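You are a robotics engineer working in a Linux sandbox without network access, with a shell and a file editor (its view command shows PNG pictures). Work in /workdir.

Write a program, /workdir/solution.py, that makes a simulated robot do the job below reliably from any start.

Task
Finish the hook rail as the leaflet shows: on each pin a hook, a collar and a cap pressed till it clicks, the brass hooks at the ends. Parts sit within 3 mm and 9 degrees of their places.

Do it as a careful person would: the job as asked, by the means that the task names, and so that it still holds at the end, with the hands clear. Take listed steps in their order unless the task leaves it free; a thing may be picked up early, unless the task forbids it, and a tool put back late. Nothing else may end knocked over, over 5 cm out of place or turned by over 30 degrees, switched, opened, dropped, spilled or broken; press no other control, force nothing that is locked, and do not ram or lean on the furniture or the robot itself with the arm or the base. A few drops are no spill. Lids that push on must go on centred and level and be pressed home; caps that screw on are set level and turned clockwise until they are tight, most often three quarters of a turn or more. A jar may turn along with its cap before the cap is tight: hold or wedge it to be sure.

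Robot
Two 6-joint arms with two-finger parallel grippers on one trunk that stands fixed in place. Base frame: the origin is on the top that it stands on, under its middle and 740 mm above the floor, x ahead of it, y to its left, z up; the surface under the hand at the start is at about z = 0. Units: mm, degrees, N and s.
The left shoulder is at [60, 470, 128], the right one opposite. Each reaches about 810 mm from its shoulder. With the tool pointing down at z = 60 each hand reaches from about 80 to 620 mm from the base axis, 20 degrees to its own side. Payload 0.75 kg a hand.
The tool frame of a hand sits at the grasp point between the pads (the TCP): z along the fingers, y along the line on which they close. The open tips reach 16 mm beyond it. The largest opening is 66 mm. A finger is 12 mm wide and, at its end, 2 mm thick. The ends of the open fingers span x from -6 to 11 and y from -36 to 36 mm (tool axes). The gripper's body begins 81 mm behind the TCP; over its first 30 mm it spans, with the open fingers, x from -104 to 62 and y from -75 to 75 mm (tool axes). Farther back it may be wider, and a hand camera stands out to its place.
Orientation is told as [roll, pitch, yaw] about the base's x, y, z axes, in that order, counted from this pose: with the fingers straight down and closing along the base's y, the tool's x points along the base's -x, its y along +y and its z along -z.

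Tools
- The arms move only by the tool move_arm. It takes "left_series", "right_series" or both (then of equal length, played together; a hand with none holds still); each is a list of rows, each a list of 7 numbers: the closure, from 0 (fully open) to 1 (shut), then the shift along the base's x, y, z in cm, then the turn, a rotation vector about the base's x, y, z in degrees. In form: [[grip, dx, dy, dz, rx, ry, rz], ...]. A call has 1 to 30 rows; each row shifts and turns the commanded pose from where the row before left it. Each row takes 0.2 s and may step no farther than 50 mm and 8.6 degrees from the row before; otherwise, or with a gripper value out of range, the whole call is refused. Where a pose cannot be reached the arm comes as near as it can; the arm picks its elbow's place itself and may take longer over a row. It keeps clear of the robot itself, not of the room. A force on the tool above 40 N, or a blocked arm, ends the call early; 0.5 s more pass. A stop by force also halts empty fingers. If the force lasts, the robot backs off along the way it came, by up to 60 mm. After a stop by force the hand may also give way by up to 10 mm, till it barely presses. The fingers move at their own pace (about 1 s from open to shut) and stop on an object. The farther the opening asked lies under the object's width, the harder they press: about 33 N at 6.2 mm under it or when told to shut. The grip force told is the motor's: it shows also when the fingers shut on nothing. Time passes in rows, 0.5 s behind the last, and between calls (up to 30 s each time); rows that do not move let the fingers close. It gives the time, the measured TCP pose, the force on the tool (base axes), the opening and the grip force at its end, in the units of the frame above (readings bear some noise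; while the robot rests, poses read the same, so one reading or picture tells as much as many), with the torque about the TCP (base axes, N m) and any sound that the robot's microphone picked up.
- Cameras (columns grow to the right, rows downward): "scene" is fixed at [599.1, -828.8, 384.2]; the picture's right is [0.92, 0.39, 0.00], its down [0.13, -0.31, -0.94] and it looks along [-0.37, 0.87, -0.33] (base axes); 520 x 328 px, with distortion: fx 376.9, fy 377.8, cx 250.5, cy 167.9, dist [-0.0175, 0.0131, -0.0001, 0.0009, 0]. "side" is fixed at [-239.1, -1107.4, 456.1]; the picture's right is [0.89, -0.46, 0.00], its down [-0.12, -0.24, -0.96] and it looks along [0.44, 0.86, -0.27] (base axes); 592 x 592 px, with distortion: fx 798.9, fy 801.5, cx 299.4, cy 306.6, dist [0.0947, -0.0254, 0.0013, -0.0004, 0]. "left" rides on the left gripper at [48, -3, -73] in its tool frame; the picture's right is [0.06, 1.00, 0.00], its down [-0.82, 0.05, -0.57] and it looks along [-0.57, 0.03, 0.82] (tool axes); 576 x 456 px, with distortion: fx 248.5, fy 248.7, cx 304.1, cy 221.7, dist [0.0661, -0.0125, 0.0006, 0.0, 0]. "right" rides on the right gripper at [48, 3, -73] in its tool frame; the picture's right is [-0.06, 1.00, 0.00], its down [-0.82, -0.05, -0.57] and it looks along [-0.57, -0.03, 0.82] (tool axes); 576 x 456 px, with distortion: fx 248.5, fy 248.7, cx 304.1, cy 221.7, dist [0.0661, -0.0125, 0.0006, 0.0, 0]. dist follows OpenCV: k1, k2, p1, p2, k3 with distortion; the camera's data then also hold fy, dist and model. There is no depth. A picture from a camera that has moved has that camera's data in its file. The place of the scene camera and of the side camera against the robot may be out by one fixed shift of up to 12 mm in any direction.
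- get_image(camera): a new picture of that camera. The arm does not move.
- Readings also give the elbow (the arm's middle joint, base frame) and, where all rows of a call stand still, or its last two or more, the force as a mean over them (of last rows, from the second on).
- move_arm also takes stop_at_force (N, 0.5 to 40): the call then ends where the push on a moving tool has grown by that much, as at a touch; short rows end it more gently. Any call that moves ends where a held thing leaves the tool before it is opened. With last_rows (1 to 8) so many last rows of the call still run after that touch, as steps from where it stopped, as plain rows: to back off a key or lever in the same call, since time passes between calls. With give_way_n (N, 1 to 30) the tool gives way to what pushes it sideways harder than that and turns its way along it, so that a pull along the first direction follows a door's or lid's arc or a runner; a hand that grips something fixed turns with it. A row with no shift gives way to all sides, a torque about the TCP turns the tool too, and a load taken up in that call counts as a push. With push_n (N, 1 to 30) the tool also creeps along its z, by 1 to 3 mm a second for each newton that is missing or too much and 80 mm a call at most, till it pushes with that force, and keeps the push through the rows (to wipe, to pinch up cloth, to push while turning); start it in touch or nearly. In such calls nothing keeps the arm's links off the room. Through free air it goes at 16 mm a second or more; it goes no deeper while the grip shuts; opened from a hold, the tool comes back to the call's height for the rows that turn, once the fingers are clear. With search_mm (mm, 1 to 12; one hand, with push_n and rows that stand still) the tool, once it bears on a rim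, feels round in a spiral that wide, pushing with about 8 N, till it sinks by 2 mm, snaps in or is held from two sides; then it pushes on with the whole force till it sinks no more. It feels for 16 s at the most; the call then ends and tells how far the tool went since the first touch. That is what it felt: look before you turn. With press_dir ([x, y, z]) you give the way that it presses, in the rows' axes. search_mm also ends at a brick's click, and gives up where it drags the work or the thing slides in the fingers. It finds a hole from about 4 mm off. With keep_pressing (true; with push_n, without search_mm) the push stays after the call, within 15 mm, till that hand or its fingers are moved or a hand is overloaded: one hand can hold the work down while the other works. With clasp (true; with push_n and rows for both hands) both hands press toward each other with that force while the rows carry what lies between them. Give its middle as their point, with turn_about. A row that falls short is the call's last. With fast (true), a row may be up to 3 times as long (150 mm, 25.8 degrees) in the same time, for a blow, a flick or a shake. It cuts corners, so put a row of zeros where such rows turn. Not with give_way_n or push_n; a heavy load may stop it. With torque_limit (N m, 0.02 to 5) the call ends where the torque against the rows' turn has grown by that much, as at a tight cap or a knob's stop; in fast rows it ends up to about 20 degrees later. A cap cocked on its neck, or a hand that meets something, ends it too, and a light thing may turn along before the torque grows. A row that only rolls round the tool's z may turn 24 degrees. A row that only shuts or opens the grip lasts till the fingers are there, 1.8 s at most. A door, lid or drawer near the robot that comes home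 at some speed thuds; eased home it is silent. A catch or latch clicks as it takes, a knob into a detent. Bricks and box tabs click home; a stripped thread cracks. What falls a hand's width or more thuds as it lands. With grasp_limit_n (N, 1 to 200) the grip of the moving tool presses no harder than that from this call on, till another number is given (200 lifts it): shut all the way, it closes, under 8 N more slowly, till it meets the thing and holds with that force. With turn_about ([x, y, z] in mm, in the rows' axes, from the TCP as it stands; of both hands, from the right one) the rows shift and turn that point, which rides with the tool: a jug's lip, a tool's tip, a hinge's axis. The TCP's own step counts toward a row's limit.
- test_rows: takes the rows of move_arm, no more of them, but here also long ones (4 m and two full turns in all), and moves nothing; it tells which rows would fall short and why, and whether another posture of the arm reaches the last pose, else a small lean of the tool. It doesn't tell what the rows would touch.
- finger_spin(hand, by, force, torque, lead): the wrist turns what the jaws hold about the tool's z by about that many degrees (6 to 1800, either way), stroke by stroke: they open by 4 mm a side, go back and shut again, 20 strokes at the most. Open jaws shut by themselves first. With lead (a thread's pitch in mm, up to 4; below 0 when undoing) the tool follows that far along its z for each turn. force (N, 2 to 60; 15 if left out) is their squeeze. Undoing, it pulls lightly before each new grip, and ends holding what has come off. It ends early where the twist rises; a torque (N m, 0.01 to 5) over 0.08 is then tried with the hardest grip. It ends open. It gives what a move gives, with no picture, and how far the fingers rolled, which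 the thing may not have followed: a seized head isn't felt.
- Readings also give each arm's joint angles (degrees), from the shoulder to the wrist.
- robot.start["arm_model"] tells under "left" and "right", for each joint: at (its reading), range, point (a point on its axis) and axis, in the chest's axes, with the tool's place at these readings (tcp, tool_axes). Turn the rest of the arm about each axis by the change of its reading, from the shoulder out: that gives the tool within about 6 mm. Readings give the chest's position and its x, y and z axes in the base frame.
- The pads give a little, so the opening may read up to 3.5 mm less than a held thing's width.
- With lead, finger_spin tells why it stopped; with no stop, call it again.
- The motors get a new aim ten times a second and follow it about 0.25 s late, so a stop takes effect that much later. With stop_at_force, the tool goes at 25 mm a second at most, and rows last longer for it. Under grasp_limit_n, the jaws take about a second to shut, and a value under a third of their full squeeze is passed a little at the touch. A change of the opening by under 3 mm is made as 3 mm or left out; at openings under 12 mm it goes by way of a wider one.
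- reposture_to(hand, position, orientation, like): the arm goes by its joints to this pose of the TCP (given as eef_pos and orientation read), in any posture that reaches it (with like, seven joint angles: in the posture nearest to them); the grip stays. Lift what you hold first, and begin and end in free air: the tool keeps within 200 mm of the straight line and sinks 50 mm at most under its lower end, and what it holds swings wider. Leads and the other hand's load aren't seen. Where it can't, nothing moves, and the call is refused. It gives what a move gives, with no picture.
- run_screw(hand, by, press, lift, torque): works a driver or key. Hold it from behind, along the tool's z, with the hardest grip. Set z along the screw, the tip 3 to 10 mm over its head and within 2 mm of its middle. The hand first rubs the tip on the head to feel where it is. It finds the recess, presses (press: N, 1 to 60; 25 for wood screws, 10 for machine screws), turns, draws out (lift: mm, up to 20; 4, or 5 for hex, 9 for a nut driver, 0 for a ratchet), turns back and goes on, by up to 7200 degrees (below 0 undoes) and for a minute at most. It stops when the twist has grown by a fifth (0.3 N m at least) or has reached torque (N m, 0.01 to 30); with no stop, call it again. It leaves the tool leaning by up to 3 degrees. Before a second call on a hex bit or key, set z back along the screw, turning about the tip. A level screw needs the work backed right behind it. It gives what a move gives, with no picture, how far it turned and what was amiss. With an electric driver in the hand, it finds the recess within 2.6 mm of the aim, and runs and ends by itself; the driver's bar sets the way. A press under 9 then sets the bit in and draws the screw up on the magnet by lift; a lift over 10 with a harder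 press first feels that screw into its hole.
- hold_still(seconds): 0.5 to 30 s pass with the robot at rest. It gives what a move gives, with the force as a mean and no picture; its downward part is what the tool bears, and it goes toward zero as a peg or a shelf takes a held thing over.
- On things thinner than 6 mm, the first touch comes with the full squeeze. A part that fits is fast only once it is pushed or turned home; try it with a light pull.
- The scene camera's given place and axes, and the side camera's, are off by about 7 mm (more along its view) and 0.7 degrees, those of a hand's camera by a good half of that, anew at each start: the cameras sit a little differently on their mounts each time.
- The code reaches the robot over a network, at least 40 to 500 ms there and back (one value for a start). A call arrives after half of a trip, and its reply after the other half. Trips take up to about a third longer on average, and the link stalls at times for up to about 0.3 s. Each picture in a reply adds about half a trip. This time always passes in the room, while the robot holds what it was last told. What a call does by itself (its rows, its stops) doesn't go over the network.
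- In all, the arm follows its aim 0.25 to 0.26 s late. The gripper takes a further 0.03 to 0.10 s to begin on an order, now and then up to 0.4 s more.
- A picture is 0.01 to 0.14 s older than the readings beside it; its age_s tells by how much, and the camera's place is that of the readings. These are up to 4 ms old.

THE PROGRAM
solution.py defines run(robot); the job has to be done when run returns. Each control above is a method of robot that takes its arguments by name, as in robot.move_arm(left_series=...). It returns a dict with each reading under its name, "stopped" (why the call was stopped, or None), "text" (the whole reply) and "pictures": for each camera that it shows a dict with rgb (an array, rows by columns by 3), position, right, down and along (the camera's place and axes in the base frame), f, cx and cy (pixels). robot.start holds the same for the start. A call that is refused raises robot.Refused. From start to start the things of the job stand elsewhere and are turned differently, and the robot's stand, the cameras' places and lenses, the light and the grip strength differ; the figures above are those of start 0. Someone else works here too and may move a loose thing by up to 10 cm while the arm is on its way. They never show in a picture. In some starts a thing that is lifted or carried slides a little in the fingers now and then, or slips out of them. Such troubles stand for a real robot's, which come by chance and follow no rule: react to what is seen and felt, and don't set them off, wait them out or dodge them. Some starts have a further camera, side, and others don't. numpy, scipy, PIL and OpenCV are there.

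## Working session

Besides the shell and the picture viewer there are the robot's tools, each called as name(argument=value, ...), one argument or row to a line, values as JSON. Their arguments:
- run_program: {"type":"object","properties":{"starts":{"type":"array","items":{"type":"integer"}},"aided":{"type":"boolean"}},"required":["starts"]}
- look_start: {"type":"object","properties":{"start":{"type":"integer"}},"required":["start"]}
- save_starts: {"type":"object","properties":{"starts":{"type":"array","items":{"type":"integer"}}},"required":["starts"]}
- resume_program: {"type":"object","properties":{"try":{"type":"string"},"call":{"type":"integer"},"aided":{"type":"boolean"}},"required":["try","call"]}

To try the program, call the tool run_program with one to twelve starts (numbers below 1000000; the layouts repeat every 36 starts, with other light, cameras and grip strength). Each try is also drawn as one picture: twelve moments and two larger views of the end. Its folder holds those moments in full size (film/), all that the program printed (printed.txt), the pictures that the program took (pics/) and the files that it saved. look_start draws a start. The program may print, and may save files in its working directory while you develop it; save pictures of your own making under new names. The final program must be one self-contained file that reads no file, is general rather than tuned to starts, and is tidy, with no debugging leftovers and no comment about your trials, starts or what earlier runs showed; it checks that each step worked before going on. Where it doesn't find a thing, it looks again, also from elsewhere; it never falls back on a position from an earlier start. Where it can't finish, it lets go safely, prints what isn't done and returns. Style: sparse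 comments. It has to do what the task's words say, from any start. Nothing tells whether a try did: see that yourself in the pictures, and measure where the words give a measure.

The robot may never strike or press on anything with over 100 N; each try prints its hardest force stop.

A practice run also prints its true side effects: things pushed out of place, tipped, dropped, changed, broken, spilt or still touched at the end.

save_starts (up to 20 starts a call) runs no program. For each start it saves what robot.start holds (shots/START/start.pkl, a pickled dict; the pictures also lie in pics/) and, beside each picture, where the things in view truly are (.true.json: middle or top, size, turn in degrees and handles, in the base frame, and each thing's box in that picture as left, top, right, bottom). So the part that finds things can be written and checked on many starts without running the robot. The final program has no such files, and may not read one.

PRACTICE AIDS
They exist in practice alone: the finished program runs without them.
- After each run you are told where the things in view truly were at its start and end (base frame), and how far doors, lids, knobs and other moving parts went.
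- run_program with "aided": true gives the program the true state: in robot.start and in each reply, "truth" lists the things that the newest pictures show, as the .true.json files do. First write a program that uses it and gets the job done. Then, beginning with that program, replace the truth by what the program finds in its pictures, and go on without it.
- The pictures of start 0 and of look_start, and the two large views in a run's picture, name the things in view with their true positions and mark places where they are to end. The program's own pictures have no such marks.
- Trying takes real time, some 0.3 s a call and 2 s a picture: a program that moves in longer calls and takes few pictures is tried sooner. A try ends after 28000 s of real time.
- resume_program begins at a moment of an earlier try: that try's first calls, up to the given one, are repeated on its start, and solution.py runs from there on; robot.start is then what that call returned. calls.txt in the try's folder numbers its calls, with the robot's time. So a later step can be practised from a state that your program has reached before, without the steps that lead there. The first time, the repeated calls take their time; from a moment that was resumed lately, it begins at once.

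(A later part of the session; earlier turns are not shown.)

```bash
cd /workdir; cat src/d_shapes.py src/e_bench.py
```

```text
def resample(nodes, spacing, lengths=None):
    """Evenly spaced points on a polyline, and the stretch that each lies on."""
    if lengths is None:
        lengths = np.linalg.norm(np.diff(nodes, axis=0), axis=1)
    run = np.r_[0, np.cumsum(lengths)]
    count = max(int(run[-1] / spacing), 8)
    at = (np.arange(count) + 0.5) * run[-1] / count
    points = np.array([np.interp(at, run, column) for column in nodes.T]).T
    return points, np.searchsorted(run, at) - 1


def scale_at(view, point):
    return view.focal[0] / max((point - view.pose.p) @ view.pose.R[:, 2], 30.0)


def yawed(count, *rotations):
    return [about(2, 2 * np.pi * k / count) @ R for R in rotations for k in range(count)]


class Hook:
    """A wire loop. Its origin lies under the middle of the eye; the foot runs along -x."""
    FOOT = [[3.8, 0], [3.3, 1.9], [1.9, 3.3], [0, 3.8], [-2, 3.35], [-6.45, 2.2], [-12, 4.23], [-30, 4.23]]
    skin, seat, width, crown = 1.1, 1.0, 10.7, 1.1
    hold = Pose([-36, 0, 18.5], np.diag([1.0, -1.0, -1.0]))

    def __init__(self, name, arm, topples):
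        self.name, self.topples = name, np.radians(topples)
        half = np.r_[np.c_[self.FOOT, np.full(len(self.FOOT), self.skin)], arm]
        nodes = np.r_[half, half[-2::-1] * [1, -1, 1]]
        self.points, stretch = resample(nodes, 2.2)
        self.tangents = unit(np.diff(nodes, axis=0))[stretch]
        self.middle = (self.points.min(0) + self.points.max(0)) / 2
        self.arm = np.array(arm) * [1, 0, 1]
        self.resting = yawed(36, np.eye(3), about(0, np.pi / 2), about(0, -np.pi / 2))
        self.leaning = yawed(24, *[about(1, a) @ about(0, b) for a in np.radians([-100, -70, -35, -17, 0, 17, 35])
                                   for b in np.radians([-110, -90, -70, -25, 0, 25, 70, 90, 110])])

    def pinches(self, R):
        """Ways to take it: middle, closing axis, width and the points that each pad may touch."""
        def both(points):
            return np.array([points, points], float)
        low, high = self.arm[1:3]
        along, across = unit(high - low), np.array([0, 2.0, 0])
        knee = low + 8 * along
        ends = np.array([[[4.9, 0, 1.1]], [self.arm[0] - [1.1, 0, 0]]])
        return [([-35, 0, 9], [0, 1, 0], self.width, both([[-35, 0, 6], [-36.5, 0, 12]])),
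                ([-36, 0, 19], [0, 1, 0], self.width, both([low])),
                (ends.mean((0, 1)), unit([1, 0, -0.07]), 43.0, ends),
                ([-18, 0, 1.1], UP, 2.2, both([[-18, 0, 1.1] + across, [-18, 0, 1.1] - across])),
                (knee, np.cross(along, [0, 1, 0]), 2.2, both([knee + across, knee - across]))]

    def tilts(self, ups):
        """Angles from standing and from lying, for upward directions in its own axes."""
        return np.arccos(np.clip(ups[:, 2], -1, 1)), np.arccos(np.clip(np.abs(ups[:, 1]), 0, 1))

    def wires(self, view, scale):
        size = 2 * max(int(3.5 * scale), 3) + 1
        if (self.name, size) not in view.maps:
            image = view.yellow if self is BRASS else -view.warm
            image = cv2.morphologyEx(blur(image, 0.5), cv2.MORPH_TOPHAT, disc(size))
            view.maps[self.name, size] = blur(image, size / 11) / 0.08
        return view.maps[self.name, size]

    def traces(self, view, pose, offsets, shifts=0):
        """Model points, lines across them in the picture and the evidence along those lines."""
        scale = scale_at(view, pose(self.middle))
        pixels = view.project(pose(self.points))
        along = view.project(pose(self.points + self.tangents)) - pixels
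        normals = unit(along)[:, ::-1] * [-1, 1]
        clear = (np.linalg.norm(along, axis=1) > 0.35 * scale) & view.sees(pose(self.points))
        lines = pixels[clear, None] + normals[clear, None] * offsets[:, None] + shifts
        return self.points[clear], lines, sample(self.wires(view, scale), lines)

    def looks(self, view, pose):
        colour = view.stains[1] if self is BRASS else view.grey
        pixels = view.project(pose(self.points))
        return min(np.clip(sample(colour, pixels[view.shows(pixels)]), 0, 1).sum() / 12, 1.0)

    def paint(self, mask, view, pose, value, border):
        width = 2 * (border + self.skin) * scale_at(view, pose(self.middle))
        cv2.polylines(mask, [np.round(view.project(pose(self.points))).astype(np.int32)], True, value, int(width))


class Round:
    """A body of revolution about z, given by radii and heights, with its base at the origin."""
    skin, width = 0.0, 15.0

    def __init__(self, name, profile, seat=0.0, topples=0.0, reach=0.0):
        self.name, self.seat, self.topples = name, seat, np.radians(topples)
        self.hold = Pose([-3.25, 0, reach], np.diag([1.0, -1.0, -1.0]))
        self.wall, self.crown = profile[1][1], profile[-1][1]
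        self.points = np.vstack([self.ring(r, z) for r, z in profile])
        self.middle = np.array([0, 0, self.crown / 2])
        self.domed = len(profile) > 2
        self.resting = [np.eye(3)] + yawed(16, about(1, np.pi / 2))
        self.resting += [DOWN] + yawed(8, about(1, 2.75)) if self.domed else []
        self.leaning = yawed(16, *[about(1, a) for a in np.radians([20, 45, 70, 110, 135])])

    @staticmethod
    def ring(radius, z):
        angles = np.arange(36) * np.pi / 18
        return np.c_[radius * np.cos(angles), radius * np.sin(angles), np.full(36, z)]

    def pinches(self, R):
        middle, ring = np.array([0, 0, self.wall / 2]), self.ring(1, 0)
        line = np.outer([2, self.wall / 2, self.wall - 2], UP)
        rolled = [about(2, roll) @ unit(np.cross(R[2], UP)) for roll in np.radians([0, -13, 13, -26, 26])]
        axes = ring[:18:2] if abs(R[2, 2]) > 0.95 else rolled
        face = self.middle + ring[::6] * (0.1 if self.domed else 2.5)
        return ([(middle, axis, self.width, np.array([line, line])) for axis in axes]
                + [(self.middle, UP, self.crown, np.array([face, face]))])

    def tilts(self, ups):
        angles = np.arccos(np.clip(ups[:, 2] if self.domed else np.abs(ups[:, 2]), -1, 1))
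        return angles, np.abs(angles - np.pi / 2)

    def outline(self, view, pose, cloud, offsets, shifts):
        pixels = view.project(pose(cloud))
        hull = cv2.convexHull(pixels.astype(np.float32), returnPoints=False).ravel()
        hull = np.r_[hull, hull[0]]
        sides = np.diff(pixels[hull], axis=0)
        lengths = np.linalg.norm(sides, axis=1) + 1e-6
        points, stretch = resample(cloud[hull], 1.3 * scale_at(view, pose.p), lengths)
        pixels = view.project(pose(points))
        clear = view.sees(pose(points))
        normals = (unit(sides)[stretch][:, ::-1] * [1, -1])[clear, None]
        lines = pixels[clear, None] + normals * offsets[:, None] + shifts
        return points[clear], lines, lambda image: sample(image, lines + normals) - sample(image, lines - normals)

    def traces(self, view, pose, offsets, shifts=0):
        facing = unit(view.pose.p - pose(self.middle)) @ pose.R[:, 2]
        if self.domed:
            face, holed = 0.0, facing < -0.6
            points, lines, rise = self.outline(view, pose, self.points, offsets, shifts)
            contrast = np.maximum(-0.3 * rise(view.bright), 0.1 * rise(view.bright))
            found = [(points, lines, (rise(view.red) + contrast) / 0.06)]
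        else:
            face, holed = self.crown * (facing > 0), abs(facing) > 0.6
            cloud = self.ring(7.5, face) if abs(pose.R[2, 2]) > 0.7 else self.points
            points, lines, rise = self.outline(view, pose, cloud, offsets, shifts)
            found = [(points, lines, (rise(view.warm) + 0.15 * np.abs(rise(view.bright))) / 0.06)]
        if holed:
            points, lines, rise = self.outline(view, pose, self.ring(2.5, face), offsets, shifts)
            found.append((points, lines, rise(view.bright) / 0.25))
        return [np.concatenate(column) for column in zip(*found)]

    def looks(self, view, pose):
        """Grey inside, cream or metal by its kind, and with a hole just where one should show."""
        facing = unit(view.pose.p - pose(self.middle)) @ pose.R[:, 2]
        face = not self.domed and abs(pose.R[2, 2]) > 0.7
        cloud = self.ring(7.5, self.crown * (facing > 0)) if face else self.points
        inside = np.zeros(view.light.shape, np.uint8)
        pixels = view.project(pose(cloud))
        fill_hull(inside, 0.8 * pixels + 0.2 * pixels.mean(0), 1, 0)
        inside = inside > view.hidden
        if inside.sum() < 15 or np.percentile(view.bright[inside], 80) < view.dim:
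            return 0.0
        fill = min(view.grey[inside].mean() / (0.7 if self.domed or face else 0.5), 1.0)
        metal = np.clip((np.percentile(view.bluish[inside], 80) - 0.1) / 0.035, 0, 1)
        size = 2 * int(3.5 * scale_at(view, pose.p)) + 3
        if ("holes", size) not in view.maps:
            view.maps["holes", size] = cv2.morphologyEx(view.bright, cv2.MORPH_BLACKHAT, disc(size))
        hole = np.clip(view.maps["holes", size][inside].max() / 0.3 - 1, 0, 1)
        opening = -facing if self.domed else abs(facing)
        odd = hole if opening < 0.4 else 1 - hole if opening > 0.8 else 0.0
        return fill * (1 - 0.2 * (metal if self.domed else 1 - metal)) * (1 - 0.35 * odd)

    def paint(self, mask, view, pose, value, border):
        fill_hull(mask, view.project(pose(self.points)), value, border * scale_at(view, pose.p))


STEEL = Hook("steel hook", [[-37, 4.23, 7.8], [-36, 4.23, 19.1], [-24, 4.23, 34.4], [-22.2, 0, 37.5]], 20)
BRASS = Hook("brass hook", [[-36.4, 4.23, 8.7], [-35.5, 4.23, 29.1], [-23.5, 4.23, 52.3], [-21.6, 0, 55.8]], 11)
COLLAR = Round("collar", [(7.5, 0), (7.5, 9)], 3.2, 59, 18.0)
CAP = Round("cap", [(7.5, 0), (7.5, 11.5), (6.5, 13.4), (4.5, 15), (2, 15.9), (0, 16)], 13.0, 45, 19.0)
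PIN, STUD = Round("pin", [(2.5, 0), (2.5, 21)]), Round("stud", [(2.5, 0), (2.5, 6)])


def moved(shape, pose, x):
    """The pose shifted by x[:3] and turned by x[3:] about the middle of the shape."""
    R = turn(x[3:]) @ pose.R
    return Pose(pose(shape.middle) + x[:3] - R @ shape.middle, R)


def crests(shape, view, pose, reach):
    """For each model point the nearest strong evidence: pixel, normal, strength and distance."""
    offsets = np.arange(-reach - 1, reach + 1.01, 0.5)
    points, lines, evidence = shape.traces(view, pose, offsets)
    before, here, after = evidence[:, :-2], evidence[:, 1:-1], evidence[:, 2:]
    liking = np.sqrt(np.clip(here, 0, None)) * np.exp(-(offsets[1:-1] / reach) ** 2 / 2)
    best = np.where((here >= before) & (here >= after), liking, -1).argmax(1)
    a, b, c = (m[np.arange(len(best)), best] for m in (before, here, after))
    distance = offsets[best + 1] + 0.25 * np.clip((c - a) / (2 * b - a - c + 1e-9), -1, 1)
    normals = unit(lines[:, -1] - lines[:, 0])
    strength = np.clip(1.5 * b - 0.5, 0, 1) * ((b >= a) & (b >= c))
    return points, lines[:, len(offsets) // 2] + normals * distance[:, None], normals, strength, distance


def align(shape, views, pose, covariance, reaches=(3.0, 2.0, 1.2, 0.8)):
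    """Fits the pose at which the shape appears in each view; covariance ties these together.
    Gives the poses, the share of the model that each view bears out, and the prior's protest."""
    information = np.linalg.inv(covariance)
    x, steps = np.zeros((len(views), 6)), [0.01] * 3 + [1e-3] * 3
    for reach in np.repeat(reaches, 2):
        normal, pull, shares = information.copy(), -information @ x.ravel(), []
        for k, view in enumerate(views):
            scale = scale_at(view, pose(shape.middle))
            span = np.ceil(max(reach * scale, 1.5) * 2) / 2
            points, pixels, normals, strength, distance = crests(shape, view, moved(shape, pose, x[k]), span)
            r, J = slopes(lambda y: ((view.project(moved(shape, pose, y)(points)) - pixels) * normals).sum(1),
                          x[k], steps)
            w = strength / (1 + (2 * r / span) ** 2) ** 2 / 0.6 ** 2
            swell = w / (w.sum() + 1 / 0.5 ** 2)
            weighted = J * w[:, None] - np.outer(swell, w @ J)
            block = np.s_[6 * k:6 * k + 6]
            normal[block, block] += J.T @ weighted
            pull[block] -= weighted.T @ r
            close = np.exp(-(distance / (0.6 + 0.3 * scale)) ** 2 / 2)
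            shares.append((strength * close).sum() / max(len(points), 25))
        x += np.linalg.solve(normal, pull).reshape(-1, 6)
    return [moved(shape, pose, y) for y in x], np.array(shares), x.ravel() @ information @ x.ravel()


class Part:
    def __init__(self, shape, pose, score=1.0, shares=()):
        self.shape, self.pose, self.score, self.shares = shape, pose, score, shares
        self.failures, self.checked = 0, False

    @property
    def middle(self):
        return self.pose(self.shape.middle)

    @property
    def points(self):
        return self.pose(self.shape.points)

    @property
    def rank(self):
        return self.score * (1.25 if isinstance(self.shape, Hook) else 1.0)

    def overlaps(self, other):
        if (self.shape is BRASS) != (other.shape is BRASS):
            return False
        small, large = (other, self) if isinstance(self.shape, Hook) else (self, other)
        if isinstance(small.shape, Hook):
            return np.linalg.norm(small.middle - large.middle) < 20
        if isinstance(large.shape, Round):
            return np.linalg.norm((small.middle - large.middle)[:2]) < 12
        return np.linalg.norm(large.points - small.middle, axis=1).min() < 7


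class Bench:
    """The fixed things round the rail, and a relief of all that a hand has to clear."""
    BLOCKS = ((-170, 150, 440, BOARD_TOP), (-38, 38, 120, 30.0), (-26, 26, 206, RAIL_TOP + 1))
    LEAFLET, WALL = (170.0, 210.0, 0.55, 275.0), 375.0
    CORNER, CELL = np.array([-380.0, -760.0]), 2.0

    def __init__(self, rail, shoulders):
        self.frame = rail.shifted([0, 0, -RAIL_TOP])
        grid = np.stack(np.meshgrid(np.arange(400), np.arange(760), indexing="ij"), -1) * self.CELL + self.CORNER
        x, y = grid[..., 0], grid[..., 1]
        self.cells = self.frame(np.dstack([grid, np.zeros_like(x)]))
        foot, half, slope, top = self.LEAFLET
        self.fixed = np.maximum(self.floor(self.cells), np.clip((x - foot) / slope + 4, 0, top) * (np.abs(y) < half))
        self.fixed[x > self.WALL] = 900
        for shoulder in shoulders:
            self.fixed[np.linalg.norm((self.cells - shoulder)[..., :2], axis=-1) < 105] = 200
        self.open = ndi.binary_erosion((self.fixed <= self.floor(self.cells)) & (y < 600), iterations=2)
        self.cloth, self.tint, self.parts, self.bare = np.zeros(x.shape), {}, [], []

    def floor(self, points, grown=0.0):
        local = self.frame.inv()(points)
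        x, y, z = local[..., 0], np.abs(local[..., 1]), np.zeros(local.shape[:-1])
        for near, far, half, top in self.BLOCKS:
            z = np.where((x > near - grown) & (x < far + grown) & (y < half + grown), top, z)
        return z

    def index(self, points):
        cells = np.round((self.frame.inv()(points)[..., :2] - self.CORNER) / self.CELL).astype(int)
        return tuple(np.moveaxis(np.clip(cells, 0, np.array(self.fixed.shape) - 1), -1, 0))

    def relief(self, parts):
        heights = self.fixed.astype(np.float32)
        depth = ndi.distance_transform_edt(ndi.binary_opening(self.cloth > 0, iterations=4)) * self.CELL
        heights = np.maximum(heights, np.clip(depth - 6, 0, 45).astype(np.float32))
        for part in parts:
            np.maximum.at(heights, self.index(part.points), part.points[:, 2] + part.shape.skin)
        return heights

    def study(self, view):
        """Marks in a view the open bench top and what is greyer or yellower than its wood."""
        width, height = view.size
        pixels = np.stack(np.meshgrid(np.arange(0, width, 4), np.arange(0, height, 4)), -1) + 1.5
        points, top = view.on_level(pixels, 12.0), view.pose.p[2]
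        seen = np.linalg.norm((points - view.pose.p)[..., :2], axis=-1) < 1.25 * top
        seen &= self.open[self.index(points)]
        for level in np.arange(40, top - 40, 30.0):
            seen &= self.fixed[self.index(view.on_level(pixels, level))] < level
        shown, red, yellow = seen & view.shows(pixels), blur(view.red, 0.8), blur(view.yellow, 0.8)
        board = shown & (self.floor(points, -15.0) == BOARD_TOP) & (self.floor(points, 25.0) == BOARD_TOP)
        if board.sum() > 1000 or view.side not in self.tint:
            self.tint[view.side] = [np.median(sample(image, pixels)[board]) for image in (red, yellow)]
        red, yellow = red - self.tint[view.side][0], yellow - self.tint[view.side][1]
        view.grey = np.clip(np.minimum((-red - 0.055) / 0.035, -yellow / 0.03), 0, 1)
        view.bluish = -red
        size = disc(int(7500 / top) | 1)
        pale, golden = (cv2.morphologyEx(image, cv2.MORPH_TOPHAT, size) for image in (-blur(view.warm, 0.8), yellow))
        view.stains = np.minimum(pale / 0.07, 2.5 * view.grey), np.minimum(golden / 0.09, yellow / 0.07)
        green = sample(((red < -0.135) & (yellow > -0.035)).astype(np.float32), pixels) > 0.9
        green = ndi.binary_opening(green & (self.floor(points, 10.0) == 0), iterations=2)
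        green = ndi.binary_closing(np.pad(green, 4, "edge"), iterations=4)[4:-4, 4:-4]
        near = np.linalg.norm((self.cells - view.pose.p)[..., :2], axis=-1) < top
        at = (view.project(self.cells[near] + 12 * UP).T[::-1] - 1.5) / 4
        self.cloth[near] += ndi.map_coordinates(shown * (2.0 * green - 1), at, order=0)
        view.dim = np.median(sample(view.bright, pixels)[shown]) - 0.5 if shown.any() else 0.0
        view.free = cv2.resize((seen & ~green).astype(np.uint8), (width, height)) & (view.hidden == 0)
        view.bench = self

    def note(self, calibration, view, ignored):
        """Brings the list of loose parts up to date with a picture."""
        self.study(view)
        self.parts = [part for part in self.parts if not gone(part, view)]
        for found in spot_parts(calibration, self, view, ignored):
            twins = [part for part in self.parts if part.overlaps(found)]
            doubtful = (self.cloth[self.index(found.middle)] > 0
                        or any(np.linalg.norm(found.middle - place) < 25 for place in self.bare))
            if found.rank > 0.5 * doubtful and all(found.rank > 0.8 * part.rank for part in twins):
                self.enter(found)

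    def enter(self, found):
        twins = [part for part in self.parts if part.overlaps(found)]
        found.failures = max([found.failures] + [part.failures for part in twins])
        found.checked |= any(part.checked and part.shape is found.shape for part in twins)
        self.parts = [part for part in self.parts if part not in twins] + [found]

    def sunk(self, part):
        return max((self.floor(part.points, -8.0) - part.points[:, 2]).max() + part.shape.skin, 0.0)

    def settle(self, shape, R, middle):
        """The pose in which the shape, turned so, rests with its middle over that place."""
        points = (shape.points - shape.middle) @ R.T + middle
        lift = (self.floor(points, -4.0) - points[:, 2]).max() + shape.skin
        return Pose(middle + lift * UP - R @ shape.middle, R)


def gone(part, view):
    """Whether the picture shows bare bench where the part should be."""
    if view.sees(part.points).mean() < 0.9:
        return False
    place = np.zeros(view.light.shape, np.uint8)
    part.shape.paint(place, view, part.pose, 1, 4.0)
    area = (view.stains[part.shape is BRASS][place > 0] > 1).sum() / scale_at(view, part.middle) ** 2
    return view.free[place > 0].mean() > 0.9 and area < 10


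def guesses(bench, shape, view, pixel, radius, rotations, count):
    """The resting poses near a pixel that fit the picture best."""
    anchor = view.on_level(pixel, 20.0)
    scale = scale_at(view, anchor)
    steps = np.arange(-radius, radius + 0.1, 1.3) * scale
    shifts = np.stack(np.meshgrid(steps, steps), -1).reshape(-1, 2)
    level, found = bench.floor(anchor), []
    for R in rotations:
        height = shape.skin - ((shape.points - shape.middle) @ R[2]).min()
        pose = Pose(view.on_level(pixel, level + height) - R @ shape.middle, R)
        evidence = shape.traces(view, pose, np.zeros(1), shifts)[2]
        scores = np.clip(evidence, 0, 1).sum(0) / max(len(evidence), 25)
        found.append((scores.max() + 0.2 * isinstance(shape, Round) * (R[2, 2] > 0.9), R, pixel + shifts[scores.argmax()], height))
    poses = []
    for _, R, centre, height in sorted(found, key=lambda guess: -guess[0]):
        for level in {0.0, BOARD_TOP, float(bench.floor(view.on_level(centre, RAIL_TOP + height)))}:
            middle = view.on_level(centre, level + height)
            for _ in range(3):
                middle = view.on_level(centre, bench.settle(shape, R, middle)(shape.middle)[2])
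            pose = Pose(middle - R @ shape.middle, R)
            axes = np.s_[:, 2:] if isinstance(shape, Round) else np.s_[:, :]
            if all(np.linalg.norm(other(shape.middle) - middle) > 6 or np.abs(other.R - R)[axes].max() > 0.45
                   for other in poses):
                poses.append(pose)
        if len(poses) >= count:
            break
    return poses


def likeness(shape, view, pose):
    """How well a part accounts for the stain round it, and has the colour of its kind."""
    inner, outer = np.zeros((2, *view.light.shape), np.uint8)
    shape.paint(inner, view, pose, 1, 1.5)
    shape.paint(outer, view, pose, 1, 7.0 if isinstance(shape, Hook) else 12.0)
    stain = view.stains[shape is BRASS]
    if isinstance(shape, Round):
        stain = np.maximum(stain, 1.7 * view.grey * view.free)
    stain = np.clip(stain[outer > view.hidden] - 0.7, 0, 1)
    explained = stain[inner[outer > view.hidden] > 0].sum() / (stain.sum() + 3)
    return (0.4 + 0.6 * explained) * shape.looks(view, pose)


def rate(calibration, shape, views, pose, loose=False):
    """The part as it appears in the last view, scored by how well the views bear it out."""
    spread = np.r_[4, 4, 4, 0.25, 0.25, 0.25] if loose else np.r_[4, 4, 0.4, 0.02, 0.02, 0.2]
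    poses, shares, protest = align(shape, views, pose, calibration.apparent(views, pose(shape.middle), spread))
    borne = np.mean(shares * [likeness(shape, view, seen) for view, seen in zip(views, poses)])
    unusual = 0.06 * (pose.R[2, 2] < 0.9) + loose * (0.08 if isinstance(shape, Hook) else 0.15)
    return Part(shape, poses[-1], borne - 0.004 * protest - unusual, shares)


def spot_parts(calibration, bench, view, ignored):
    """All parts that one picture shows, apart from the ignored ones."""
    free, found = view.free.copy(), []
    for part in ignored:
        part.shape.paint(free, view, part.pose, 0, 4.0)
    for stain, shapes in zip(view.stains, ((STEEL, COLLAR, CAP), (BRASS,))):
        mask = free & (stain > 1)
        for _ in range(12):
            labels, count = ndi.label(cv2.dilate(mask, disc(int(1600 / view.pose.p[2]) | 1)))
            if not count:
                break
            blob = labels == np.bincount(labels[mask > 0]).argmax()
            pixels = np.argwhere(blob & (mask > 0))[:, ::-1]
            pixel = (pixels.min(0) + pixels.max(0)) / 2
            scale = scale_at(view, view.on_level(pixel, 20.0))
            area, extent = len(pixels) / scale ** 2, np.ptp(pixels, axis=0).max() / scale
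            if area < 20:
                break
            parts = [rate(calibration, shape, [view], pose) for shape in shapes if extent < 110
                     for pose in guesses(bench, shape, view, pixel,
                                         22 if isinstance(shape, Hook) else max(6, extent / 2), shape.resting, 3)]
            best = max(parts, key=lambda part: part.rank, default=None)
            if best and best.rank > 0.2:
                found.append(best)
                best.shape.paint(mask, view, best.pose, 0, 5.0)
            if mask[blob].sum() > 0.8 * len(pixels):
                mask[blob] = 0
    return found


def identify(calibration, bench, views, hint):
    """The part that the views show where the hinted one is thought to lie, however it rests."""
    shapes = (BRASS,) if hint.shape is BRASS else (STEEL, COLLAR, CAP)
    parts = []
    for loose in (False, True)[:len(views)]:
        for shape in shapes:
            radius = 22 if isinstance(shape, Hook) else 9
            for view in views:
                poses = guesses(bench, shape, view, view.project(hint.middle), radius,
                                shape.leaning if loose else shape.resting, 6)
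                parts += [rate(calibration, shape, views, pose, loose) for pose in poses]
        best = max(parts, key=lambda part: part.rank - 0.02 * max(bench.sunk(part) - 3, 0))
        if best.score > 0.7:
            break
    best.pose = best.pose.shifted(bench.sunk(best) * UP)
    return best
```

```bash
cd /workdir; cat src/a_geometry.py src/b_calibration.py src/c_rail.py; cat tools/build.sh tools/dev.py
```

```text
from contextlib import suppress

import cv2
import numpy as np
from scipy import ndimage as ndi
from scipy.linalg import block_diag
from scipy.spatial.transform import Rotation

UP = np.array([0.0, 0.0, 1.0])
DOWN = np.diag([-1.0, 1.0, -1.0])


def turn(vector):
    return cv2.Rodrigues(np.asarray(vector, float))[0]


def turn_vector(matrix):
    return Rotation.from_matrix(matrix).as_rotvec()


def about(axis, angle):
    c, s = np.cos(angle), np.sin(angle)
    i, j = (axis + 1) % 3, (axis + 2) % 3
    m = np.eye(3)
    m[i, i], m[j, j], m[j, i], m[i, j] = c, c, s, -s
    return m


def unit(v):
    v = np.asarray(v, float)
    return v / np.maximum(np.linalg.norm(v, axis=-1, keepdims=True), 1e-9)


def wrap(angle):
    return (angle + np.pi) % (2 * np.pi) - np.pi


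class Pose:
    def __init__(self, p=(0, 0, 0), R=None):
        self.p = np.array(p, float)
        self.R = np.eye(3) if R is None else R

    def __matmul__(self, other):
        return Pose(self.p + self.R @ other.p, self.R @ other.R)

    def __call__(self, points):
        return np.asarray(points, float) @ self.R.T + self.p

    def inv(self):
        return Pose(-self.R.T @ self.p, self.R.T)

    def shifted(self, shift):
        return Pose(self.p + shift, self.R)

    def nudged(self, x):
        return Pose(self.p + x[:3], turn(x[3:6]) @ self.R)

    def minus(self, other):
        return np.r_[self.p - other.p, turn_vector(self.R @ other.R.T)]


def hand_down(p, yaw=0.0):
    return Pose(p, about(2, yaw) @ DOWN)


class Chain:
    """Kinematics of one arm; angles in radians, right-handed, zero when it points up."""
    UPPER = np.array([59.5, 0.0, 300.0])
    FORE, HAND = 300.0, 199.75
    AXES = (2, 1, 1, 2, 1, 2)
    LOW = np.radians([-170, -95, 26, -150, 12, -171])
    HIGH = np.radians([170, 68, 170, 150, 121, 171])

    def __init__(self, shoulder):
        self.shoulder = np.array(shoulder, float)

    def frames(self, q):
        R, p, points, axes = np.eye(3), self.shoulder, [], []
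        for j, axis in enumerate(self.AXES):
            points.append(p)
            axes.append(R[:, axis])
            R = R @ about(axis, q[j])
            if j == 1:
                p = p + R @ self.UPPER
            elif j == 2:
                p = p + R[:, 2] * self.FORE
        return np.array(points), np.array(axes), Pose(p + R[:, 2] * self.HAND, R)

    def forward(self, q):
        return self.frames(q)[2]

    def jacobian(self, q):
        points, axes, tool = self.frames(q)
        return np.vstack([np.cross(axes, tool.p - points).T, axes.T])

    def weights(self, q):
        points, axes, tool = self.frames(q)
        masses = ((1.3, (points[1] + points[2]) / 2), (1.2, (points[2] + points[4]) / 2),
                  (1.0, tool([0, 0, -100])))
        moments = np.zeros(6)
        for (mass, centre), last in zip(masses, (2, 3, 5)):
            arms = np.cross(centre - points[:last], -UP)
            moments[:last] += mass * 0.00981 * (arms * axes[:last]).sum(1)
        return moments

    def inverse(self, pose):
        w = pose.p - pose.R[:, 2] * self.HAND - self.shoulder
        radius, upper = np.hypot(w[0], w[1]), np.linalg.norm(self.UPPER)
        kink = np.arctan2(self.UPPER[0], self.UPPER[2])
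        cosine = (w @ w - upper ** 2 - self.FORE ** 2) / (2 * upper * self.FORE)
        bend = np.arccos(np.clip(cosine, -1, 1))
        q0 = np.arctan2(w[1], w[0])
        q1 = (np.arctan2(radius, w[2]) - kink
              - np.arctan2(self.FORE * np.sin(bend), upper + self.FORE * np.cos(bend)))
        m = (about(2, q0) @ about(1, q1 + bend + kink)).T @ pose.R
        return np.array([q0, q1, bend + kink, np.arctan2(m[1, 2], m[0, 2]),
                         np.arccos(np.clip(m[2, 2], -1, 1)), np.arctan2(m[2, 1], -m[2, 0])])

    def margin(self, q):
        return np.degrees(min((q - self.LOW).min(), (self.HIGH - q).min()))


def sample(image, pixels):
    pixels = np.asarray(pixels, np.float32)
    if not pixels.size:
        return np.zeros(pixels.shape[:-1])
    grid = pixels.reshape(len(pixels), -1, 2)
    return cv2.remap(image, grid, None, cv2.INTER_LINEAR, borderMode=cv2.BORDER_REPLICATE).reshape(pixels.shape[:-1])


def blur(image, sigma):
    return cv2.GaussianBlur(image, (0, 0), sigma)


def disc(size):
    return cv2.getStructuringElement(cv2.MORPH_ELLIPSE, (size, size))


def fill_hull(mask, pixels, value, border):
    hull = np.round(cv2.convexHull(np.clip(pixels, -2000, 2000).astype(np.float32))).astype(np.int32)
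    cv2.fillConvexPoly(mask, hull, value)
    cv2.polylines(mask, [hull], True, value, 2 * int(border) + 1)


def slopes(function, x, steps):
    y = function(x)
    return y, np.array([(function(x + s * e) - y) / s for s, e in zip(steps, np.eye(len(x)))]).T


def fit(misses, x0, information, steps, start=None, rounds=6):
    """Robust Gauss-Newton with a Gaussian prior; misses are in units of their noise."""
    x = x0.copy() if start is None else start.copy()
    for k in range(rounds):
        r, J = slopes(misses, x, steps)
        w = 1 / (1 + (r / 2) ** 2) if k or start is not None else np.ones(len(r))
        normal = information + J.T @ (J * w[:, None])
        step = np.linalg.solve(normal, information @ (x0 - x) - J.T @ (w * r))
        x += step
        if step @ normal @ step < 0.01 and k:
            break
    return x, normal


class View:
    """One picture of a hand camera; pose is where that camera is believed to have been."""

    def __init__(self, picture, side, q, gap):
        self.side, self.q, self.gap = side, q, gap
        self.rgb = blur(picture["rgb"].astype(np.float32), 0.5)
        self.focal = np.array([picture["f"], picture.get("fy", picture["f"])])
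        self.centre = np.array([picture["cx"], picture["cy"]])
        self.dist = np.array(picture.get("dist", np.zeros(5)), float)
        self.size = np.array(self.rgb.shape[1::-1])
        self.light = self.rgb.mean(2)
        R, G, B = self.rgb.transpose(2, 0, 1)
        self.red = (R - G) / (R + G + 20)
        self.warm = (R - B) / (R + B + 20)
        self.yellow = (G - B) / (G + B + 20)
        self.bright = np.log(self.light + 10)
        self.maps = {}
        self.pose = self.mount = self.hidden = self.bench = None

    def project(self, points, pose=None):
        pose = pose or self.pose
        local = (np.asarray(points, float) - pose.p) @ pose.R
        xy = local[..., :2] / np.maximum(local[..., 2:], 1.0)
        r2 = np.minimum((xy ** 2).sum(-1, keepdims=True), 3.0)
        k1, k2, p1, p2, k3 = self.dist
        shear = 2 * xy[..., :1] * xy[..., 1:] * [p1, p2] + (r2 + 2 * xy ** 2) * [p2, p1]
        return (xy * (1 + r2 * (k1 + r2 * (k2 + r2 * k3))) + shear) * self.focal + self.centre

    def rays(self, pixels):
        pixels = np.asarray(pixels, float)
        seen = (pixels - self.centre) / self.focal
        xy = seen.copy()
        for _ in range(6):
            ray = np.concatenate([xy, np.ones_like(xy[..., :1])], -1)
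            xy = xy + seen - (self.project(ray * 100, Pose()) - self.centre) / self.focal
        return unit(ray) @ self.pose.R.T

    def on_level(self, pixels, z):
        rays = self.rays(pixels)
        return self.pose.p + rays * ((z - self.pose.p[2]) / np.minimum(rays[..., 2:], -0.05))

    def shows(self, pixels):
        return ((pixels > 3) & (pixels < self.size - 4)).all(-1) & (sample(self.hidden, pixels) == 0)

    def sees(self, points):
        visible = self.shows(self.project(points))
        if self.bench:
            rise = (BOARD_TOP - points[:, 2:]) / (self.pose.p[2] - points[:, 2:])
            visible &= (rise[:, 0] < 0.02) | (self.bench.floor(points + rise * (self.pose.p - points), -1.0) == 0)
        return visible

    def normals(self, points, along, outward, pose=None):
        pixels = self.project(points, pose)
        across = unit(self.project(points + along, pose) - pixels)[:, ::-1] * [-1, 1]
        facing = ((self.project(points + outward, pose) - pixels) * across).sum(1)
        return pixels, across * np.sign(facing)[:, None]

    def steps(self, image, pixels, normals, reach, behind=False):
        """Places of a step in the image along each normal, with the levels before and after."""
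        s = np.arange(-reach - 3, reach + 3.01, 0.25)
        line = pixels[:, None] + normals[:, None] * s[:, None]
        profile = sample(image, line)
        inner, outer = profile[:, :6].mean(1), profile[:, -6:].mean(1)
        share = (profile - outer[:, None]) / (inner - outer + 1e-6)[:, None]
        offset = s[0] - 0.125 + 0.25 * np.clip(1.6 * share - 0.3, 0, 1).sum(1)
        clean = (np.abs(share - (s < offset[:, None])) * (np.abs(s - offset[:, None]) > 2.5)).max(1)
        usable = (behind | self.shows(line).all(1)) & (clean < 0.4)
        return pixels + normals * offset[:, None], inner, outer, usable


class Calibration:
    """Kalman filter over each arm's joint offsets, flex and camera mount, and the rail's place."""
    ARM = np.r_[np.radians([1.0, 1.0, 1.0, 2.0, 2.0, 3.5, 0.05, 0.05]), 3.0, 3.0, 2.0,
                [3.5] * 3, np.radians([0.5] * 3)]
    SHAKE = np.r_[0.15, 0.15, 0.25, np.radians([0.05] * 3)]

    def __init__(self, chains):
        self.chains = chains
        n = len(self.ARM)
        self.slots = {"left": np.arange(n), "right": np.arange(n, 2 * n)}
        self.x = np.zeros(2 * n + 3)
        self.P = np.diag(np.r_[self.ARM, self.ARM, 30.0, 30.0, 0.1] ** 2)

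    def own(self, side, x=None):
        return (self.x if x is None else x)[self.slots[side]]

    def bias(self, side, q, x=None):
        own = self.own(side, x)
        return own[:6] + np.r_[0, own[6:8], 0, 0, 0] * self.chains[side].weights(q)

    def tool(self, side, q, x=None):
        return self.chains[side].forward(q + self.bias(side, q, x)).shifted(self.own(side, x)[8:11])

    def joints(self, side, pose):
        q = self.chains[side].inverse(pose.shifted(-self.own(side)[8:11]))
        return q - self.bias(side, q - self.bias(side, q))

    def mount(self, side, x=None):
        sign = 1 if side == "left" else -1
        nominal = Pose([47.7, -2.85 * sign, -72.7], about(2, np.pi / 2 - 0.06 * sign) @ about(0, -0.6119))
        return nominal.nudged(self.own(side, x)[11:])

    def rail(self, x=None):
        x = self.x if x is None else x
        return Pose([x[-3], x[-2], RAIL_TOP], about(2, x[-1]))

    def loosen_rail(self, shift, angle):
        self.P[-3:, -3:] += np.diag([shift, shift, angle]) ** 2

    def place(self, view):
        view.mount = self.mount(view.side)
        view.pose = self.tool(view.side, view.q) @ view.mount
        hide_fingers(view)

    def state(self, view):
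        """The part of the state that bears on a view, with that view's own small error added."""
        used = np.r_[self.slots[view.side], -3, -2, -1]
        x0 = np.r_[self.x[used], np.zeros(6)]
        P = block_diag(self.P[np.ix_(used, used)], np.diag(self.SHAKE ** 2))

        def poses(y):
            x = self.x.copy()
            x[used] = y[:-6]
            mount = self.mount(view.side, x)
            return (self.tool(view.side, view.q, x) @ mount).nudged(y[-6:]), mount, self.rail(x)
        return used, x0, P, poses

    def update(self, view, gather, reaches):
        """gather(camera, mount, rail, reach) measures and returns the misses as a function."""
        used, x0, P, poses = self.state(view)
        steps, y = 1e-3 * np.r_[self.ARM, 1, 1, 0.01, self.SHAKE], None
        for reach in reaches:
            misses = gather(*poses(x0 if y is None else y), reach)
            if misses is None:
                return False
            y, normal = fit(lambda z: misses(*poses(z)), x0, np.linalg.inv(P), steps, y)
        gain = self.P[:, used] @ np.linalg.inv(P[:-6, :-6])
        self.x = self.x + gain @ (y - x0)[:-6]
        self.P = self.P + gain @ (np.linalg.inv(normal) - P)[:-6, :-6] @ gain.T
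        self.P = (self.P + self.P.T) / 2
        view.pose, view.mount, _ = poses(y)
        return True

    def apparent(self, views, point, spread):
        """Joint covariance of the poses at which a thing at this point appears in the views."""
        rows = []
        for view in views:
            seen = view.pose.inv() @ Pose(point)
            A = slopes(lambda x: (self.tool(view.side, view.q, x) @ self.mount(view.side, x) @ seen)
                       .minus(Pose(point)), self.x, np.full(len(self.x), 1e-5))[1]
            rows.append(A)
        A, n = np.vstack(rows), len(views)
        return (A @ self.P @ A.T + np.kron(np.ones((n, n)), np.diag(spread ** 2))
                + np.kron(np.eye(n), np.diag((2 * self.SHAKE) ** 2)))


BOARD_TOP, RAIL_TOP = 18.0, 34.0
RAIL_HALF = np.array([23.37, 189.5])
PINS = np.array([[13.3, 80.35 * k, 20.0] for k in range(-2, 3)])
STUDS = PINS + [-20.1, 0, -14.7]


def red_mask(view):
    return ((view.red > 0.2) & (view.rgb[..., 0] > 40)).astype(np.uint8)


def find_rail(calibration, view):
    """Places the rail roughly, by a red patch of its size."""
    labels, count = ndi.label(cv2.morphologyEx(red_mask(view), cv2.MORPH_OPEN, disc(7)))
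    for k in range(1, count + 1):
        points = view.on_level(np.argwhere(labels == k)[::3, ::-1], RAIL_TOP)[:, :2]
        middle, size, angle = cv2.minAreaRect(points.astype(np.float32))
        if size[0] > size[1]:
            size, angle = size[::-1], angle + 90
        if np.all(np.abs(size - 2 * RAIL_HALF) < (25, 50)):
            calibration.x[-3:] = *middle, wrap(np.radians(2 * angle)) / 2
            calibration.loosen_rail(30.0, 0.1)
            ends = PINS[[0, -1]] * [0, 1, 0]
            pixels = view.project(calibration.rail()(ends))

            def misses(camera, mount, rail):
                return (view.project(rail(ends), camera) - pixels).ravel() / 5
            return calibration.update(view, lambda *_: misses, (0,))
    return False


def pin_heads(view):
    """Centres of small grey spots on the red rail."""
    near = cv2.dilate(cv2.morphologyEx(red_mask(view), cv2.MORPH_OPEN, np.ones((9, 9))), np.ones((17, 17)))
    dip = cv2.morphologyEx(view.warm, cv2.MORPH_BLACKHAT, disc(21))
    labels, _ = ndi.label((dip > 0.12) & (near > 0) & (view.rgb[..., 1] > 35))
    found = []
    for k, (rows, cols) in enumerate(ndi.find_objects(labels), 1):
        box = np.s_[rows.start - 3:rows.stop + 3, cols.start - 3:cols.stop + 3]
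        corners = np.array([[cols.start, rows.start], [cols.stop, rows.stop]])
        if np.ptp(corners, axis=0).max() > 24 or not view.shows(corners).all():
            continue
        spot, warm = labels[box] == k, view.warm[box]
        low = np.percentile(warm[spot], 15)
        high = np.percentile(warm[~ndi.binary_dilation(spot, iterations=2)], 30)
        if spot.sum() >= 6 and high - low > 0.12:
            weight = np.clip((0.7 - (warm - low) / (high - low)) / 0.45, 0, 1) * ndi.binary_dilation(spot)
            found.append(corners[0] - 3 + ndi.center_of_mass(weight)[::-1])
    return np.array(found).reshape(-1, 2)


def pair_up(expected, H, P, spots, noise=0.6):
    """Most likely pairing of expected pixels (slopes H, state covariance P) with spots."""
    def grow(pair):
        mean, C = expected.ravel().copy(), H @ P @ H.T
        pairs, score = [], 0.0
        while True:
            blocks = np.array([C[2 * i:2 * i + 2, 2 * i:2 * i + 2] for i in range(len(expected))])
            blocks += noise ** 2 * np.eye(2)
            d = spots[None] - mean.reshape(-1, 1, 2)
            far = np.einsum("isa,iab,isb->is", d, np.linalg.inv(blocks), d)
            gains = np.where(far < 16, 8 - far / 2 - np.log(np.linalg.det(blocks))[:, None] / 2, -99)
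            for i, s in pairs:
                gains[i], gains[:, s] = -99, -99
            i, s = pair if not pairs else np.unravel_index(gains.argmax(), gains.shape)
            if gains[i, s] < (0 if pairs else -9):
                return score, pairs
            pairs.append((i, s))
            score += gains[i, s]
            gain = C[:, 2 * i:2 * i + 2] @ np.linalg.inv(blocks[i])
            mean, C = mean + gain @ d[i, s], C - gain @ C[2 * i:2 * i + 2]
    seeds = np.argwhere(np.linalg.norm(expected[:, None] - spots, axis=2) < 70)
    return max([(0.0, [])] + [grow(tuple(seed)) for seed in seeds])[1]


def rail_edges(view, camera, rail, reach):
    """Points on the rail's outline: places on the rail, pixels and normals."""
    found = []
    for sign in (1, -1):
        outward = np.array([sign, 0.0, 0.0])
        local = outward * RAIL_HALF[0] + np.outer(np.arange(-180, 181, 6.0), [0, 1, 0])
        points = rail(local)
        if (camera.p - points[0]) @ rail.R @ outward > -3:
            continue
        pixels, normals = view.normals(points, rail.R[:, 1], rail.R @ outward, camera)
        edge, inner, outer, usable = view.steps(view.red, pixels, normals, reach)
        usable &= (inner > 0.22) & (outer < inner - 0.12) & ((points - camera.p) @ camera.R[:, 2] > 30)
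        usable &= sample(view.rgb[..., 0], edge + 3 * normals) > 45
        found.append(np.c_[local, edge, normals][usable])
    return np.vstack(found + [np.zeros((0, 7))])


def sight_rail(calibration, view, marks, known=()):
    """Refines the calibration by the rail's edges, its bare marks and other points on it whose
    pixels are known (rows of place and pixel); gives the number of points that were used."""
    _, x0, P, poses = calibration.state(view)
    known = np.reshape(known, (-1, 5))
    noise = np.full(len(known), 1.2)
    if len(marks):
        def pixels(y):
            camera, _, rail = poses(y)
            return view.project(rail(marks), camera).ravel()
        expected, H = slopes(pixels, x0, 1e-2 * np.sqrt(np.diag(P)))
        spots = pin_heads(view)
        pairs = np.array(pair_up(expected.reshape(-1, 2), H, P, spots), int).reshape(-1, 2)
        known = np.r_[known, np.c_[marks[pairs[:, 0]], spots[pairs[:, 1]]]]
        noise = np.r_[noise, np.full(len(pairs), 0.35)]
        if len(known) < 3 and np.median(np.diag(H @ P @ H.T)) > 6 ** 2:
            return 0

    def gather(camera, mount, rail, reach):
        edges = rail_edges(view, camera, rail, reach) if reach else np.zeros((0, 7))
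        blurred = max(0.6, 0.2 * np.sqrt(len(edges)))

        def misses(camera, mount, rail):
            across = ((view.project(rail(edges[:, :3]), camera) - edges[:, 3:5]) * edges[:, 5:]).sum(1)
            off = (view.project(rail(known[:, :3]), camera) - known[:, 3:]) / noise[:, None]
            return np.r_[off.ravel(), across / blurred]
        return misses
    calibration.update(view, gather, (0, 4, 2))
    return len(known)


FINGER = np.array([[15.5, 17.5, -20], [8.14, 2, 16], [8.14, 0, 16], [-1.61, 0, 16], [-14.5, 3.6, -20]])


def finger_outline(gap, sign):
    return (FINGER + [0, gap / 2, 0]) * [1, sign, 1]


def hide_fingers(view):
    mask = np.zeros(view.light.shape, np.uint8)
    for sign in (1, -1):
        a, b, c, d, e = finger_outline(view.gap, sign)
        rim = [b + (a - b) * t for t in (1.25, 1, 0.5, 0)] + [c] + [d + (e - d) * t for t in (0, 0.5, 1, 2)]
        pixels = view.project(rim, view.mount)
        side = 4 * view.size[0] * sign
        corners = [[pixels[-1, 0], 2 * view.size[1]], [side, 2 * view.size[1]], [side, pixels[0, 1]]]
        cv2.fillPoly(mask, [np.round(np.r_[pixels, corners]).astype(np.int32)], 1)
    mask[int(0.8 * view.size[1]):] = 1
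    view.hidden = cv2.dilate(mask, disc(7))


def sight_fingers(calibration, view):
    """Refines the camera's mount by the outline of the fingers."""
    points, along, outward = [], [], []
    for sign in (1, -1):
        a, b, c, d, e = finger_outline(view.gap, sign)
        for first, last, out in ((b, a, [1, 0, 0.5]), (c, d, [0, -sign, 0]), (d, e, [0, -sign, 0])):
            for t in np.linspace(0.2, 0.75, 6):
                points.append(first + t * (last - first))
                along.append(unit(last - first))
                outward.append(out)
    points, along, outward = np.array(points), np.array(along), np.array(outward)

    def gather(camera, mount, rail, reach):
        pixels, normals = view.normals(points, along, outward, mount)
        edge, inner, outer, usable = view.steps(view.light, pixels, normals, reach, behind=True)
        usable &= (inner < 60) & (outer > 1.6 * inner + 10)
        if usable.sum() < 20:
            return None
        return lambda camera, mount, rail: ((view.project(points, mount) - edge) * normals).sum(1)[usable] / 0.7
    return calibration.update(view, gather, (8, 3, 2))
#!/bin/sh
# build.sh dev|final
cd /workdir
if [ "$1" = final ]; then cat src/*.py | grep -v '^ *trace(' > solution.py; else cat src/*.py tools/dev.py > solution.py; fi
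python -m py_compile solution.py && python -m pyflakes solution.py 2>/dev/null | head


import pickle as _pickle, traceback as _traceback, time as _time
LOG, _STATE = [], dict(t=0, pics=0, truth=[], out=None, cpu=0)
_NAMES = {'tall brass hook': BRASS, 'short steel hook': STEEL, 'metal collar': COLLAR, 'cream dome cap': CAP}
def _num(v): return '[' + ' '.join('%.1f' % x if abs(x) >= 1 or x == 0 else '%.2f' % x for x in np.ravel(v)) + ']'
def _fmt(a):
    if isinstance(a, Part):
        P = a.points; c = (P.min(0) + P.max(0)) / 2
        s = '<%s %.2f %d,%d,%d t%d' % (a.shape.name[:5], a.score, *c, np.degrees(np.arccos(np.clip(a.pose.R[2, 2], -1, 1))))
        T = [t for t in _STATE['truth'] if t['name'] in _NAMES and np.linalg.norm(t['centre'] - c) < 25]
        if T:
            t = min(T, key=lambda t: np.linalg.norm(t['centre'] - c))
            s += ' |%s%d,%d,%d t%d' % ('' if _NAMES[t['name']] is a.shape else 'WRONG ', *(c - t['centre']).round(), t['tilt'])
        return s + '>'
    if isinstance(a, Grasp): return '<w%.0f o%.0f pt%s lean%.0f c%.1f>' % (a.width, a.opening, _num(a.point), np.degrees(np.arccos(-a.pose.R[2, 2])), a.cost)
    if isinstance(a, (np.ndarray, list, tuple)): return _num(a)
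    if isinstance(a, (float, np.floating)): return '%.2f' % a
    return str(a)
def trace(*args):
    _STATE['out'].write('%d c%d p%d ' % (_STATE['t'], len(LOG), _STATE['pics']) + ' '.join(map(_fmt, args)) + '\n'); _STATE['out'].flush()
class _Recorder:
    def __init__(self, robot): self.robot, self.start, self.Refused = robot, robot.start, robot.Refused
    def keep(self, kind, args, r):
        slim = {k: v for k, v in r.items() if k not in ('pictures', 'text')}
        slim['pictures'] = {c: {k: v for k, v in p.items() if k != 'rgb'} for c, p in (r.get('pictures') or {}).items()}
        LOG.append((kind, args, slim)); _STATE['t'] = r.get('time_s', _STATE['t'])
        if kind == 'pic': _STATE['pics'] += 1; _STATE['truth'] = r.get('truth') or []
        if kind == 'move' and (r.get('heard') or r.get('stopped')): trace('!!', r.get('heard'), r.get('stopped'))
        return r
    def move_arm(self, **k): return self.keep('move', k, self.robot.move_arm(**k))
    def get_image(self, **k): return self.keep('pic', k, self.robot.get_image(**k))
_run = run
def run(robot, out=None):
    _STATE['out'] = out or open('trace.txt', 'w')
    try: _run(_Recorder(robot))
    except Exception:
        if out: raise
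        trace(_traceback.format_exc()); print('CRASH', _traceback.format_exc()[-300:])
    finally:
        trace('END cpu', _time.process_time())
        if not out: _pickle.dump(SNAP, open('snap.pkl', 'wb'))
        if not out: _pickle.dump(({k: v for k, v in robot.start.items() if k != 'pictures'}, LOG), open('log.pkl', 'wb'))
SNAP, _JOB = [], []
def _wrap():
    import sys
    init, look = Job.__init__, Arm.look
    def new(self, robot): _JOB[:] = [self]; init(self, robot)
    def snap(self):
        v, j = look(self), _JOB[0]; b = j.bench; pose = lambda p: (p.p.copy(), p.R.copy())
        f, stack = sys._getframe(1), []
        while f and f.f_code.co_name != 'run': stack.append(f.f_code.co_name); f = f.f_back
        SNAP.append(dict(side=self.side, q=self.q, gap=self.gap, x=j.calibration.x.copy(), P=j.calibration.P.copy(), stack=stack, call=len(LOG),
            frame=b and pose(b.frame), tint=b and dict(b.tint), parts=b and [(p.shape.name, pose(p.pose), p.score) for p in b.parts],
            fitted=[[s.name for s in l] for l in j.fitted], load=j.load and (j.load.shape.name, pose(j.load.held))))
        return v
    Job.__init__, Arm.look = new, snap
_wrap()
```

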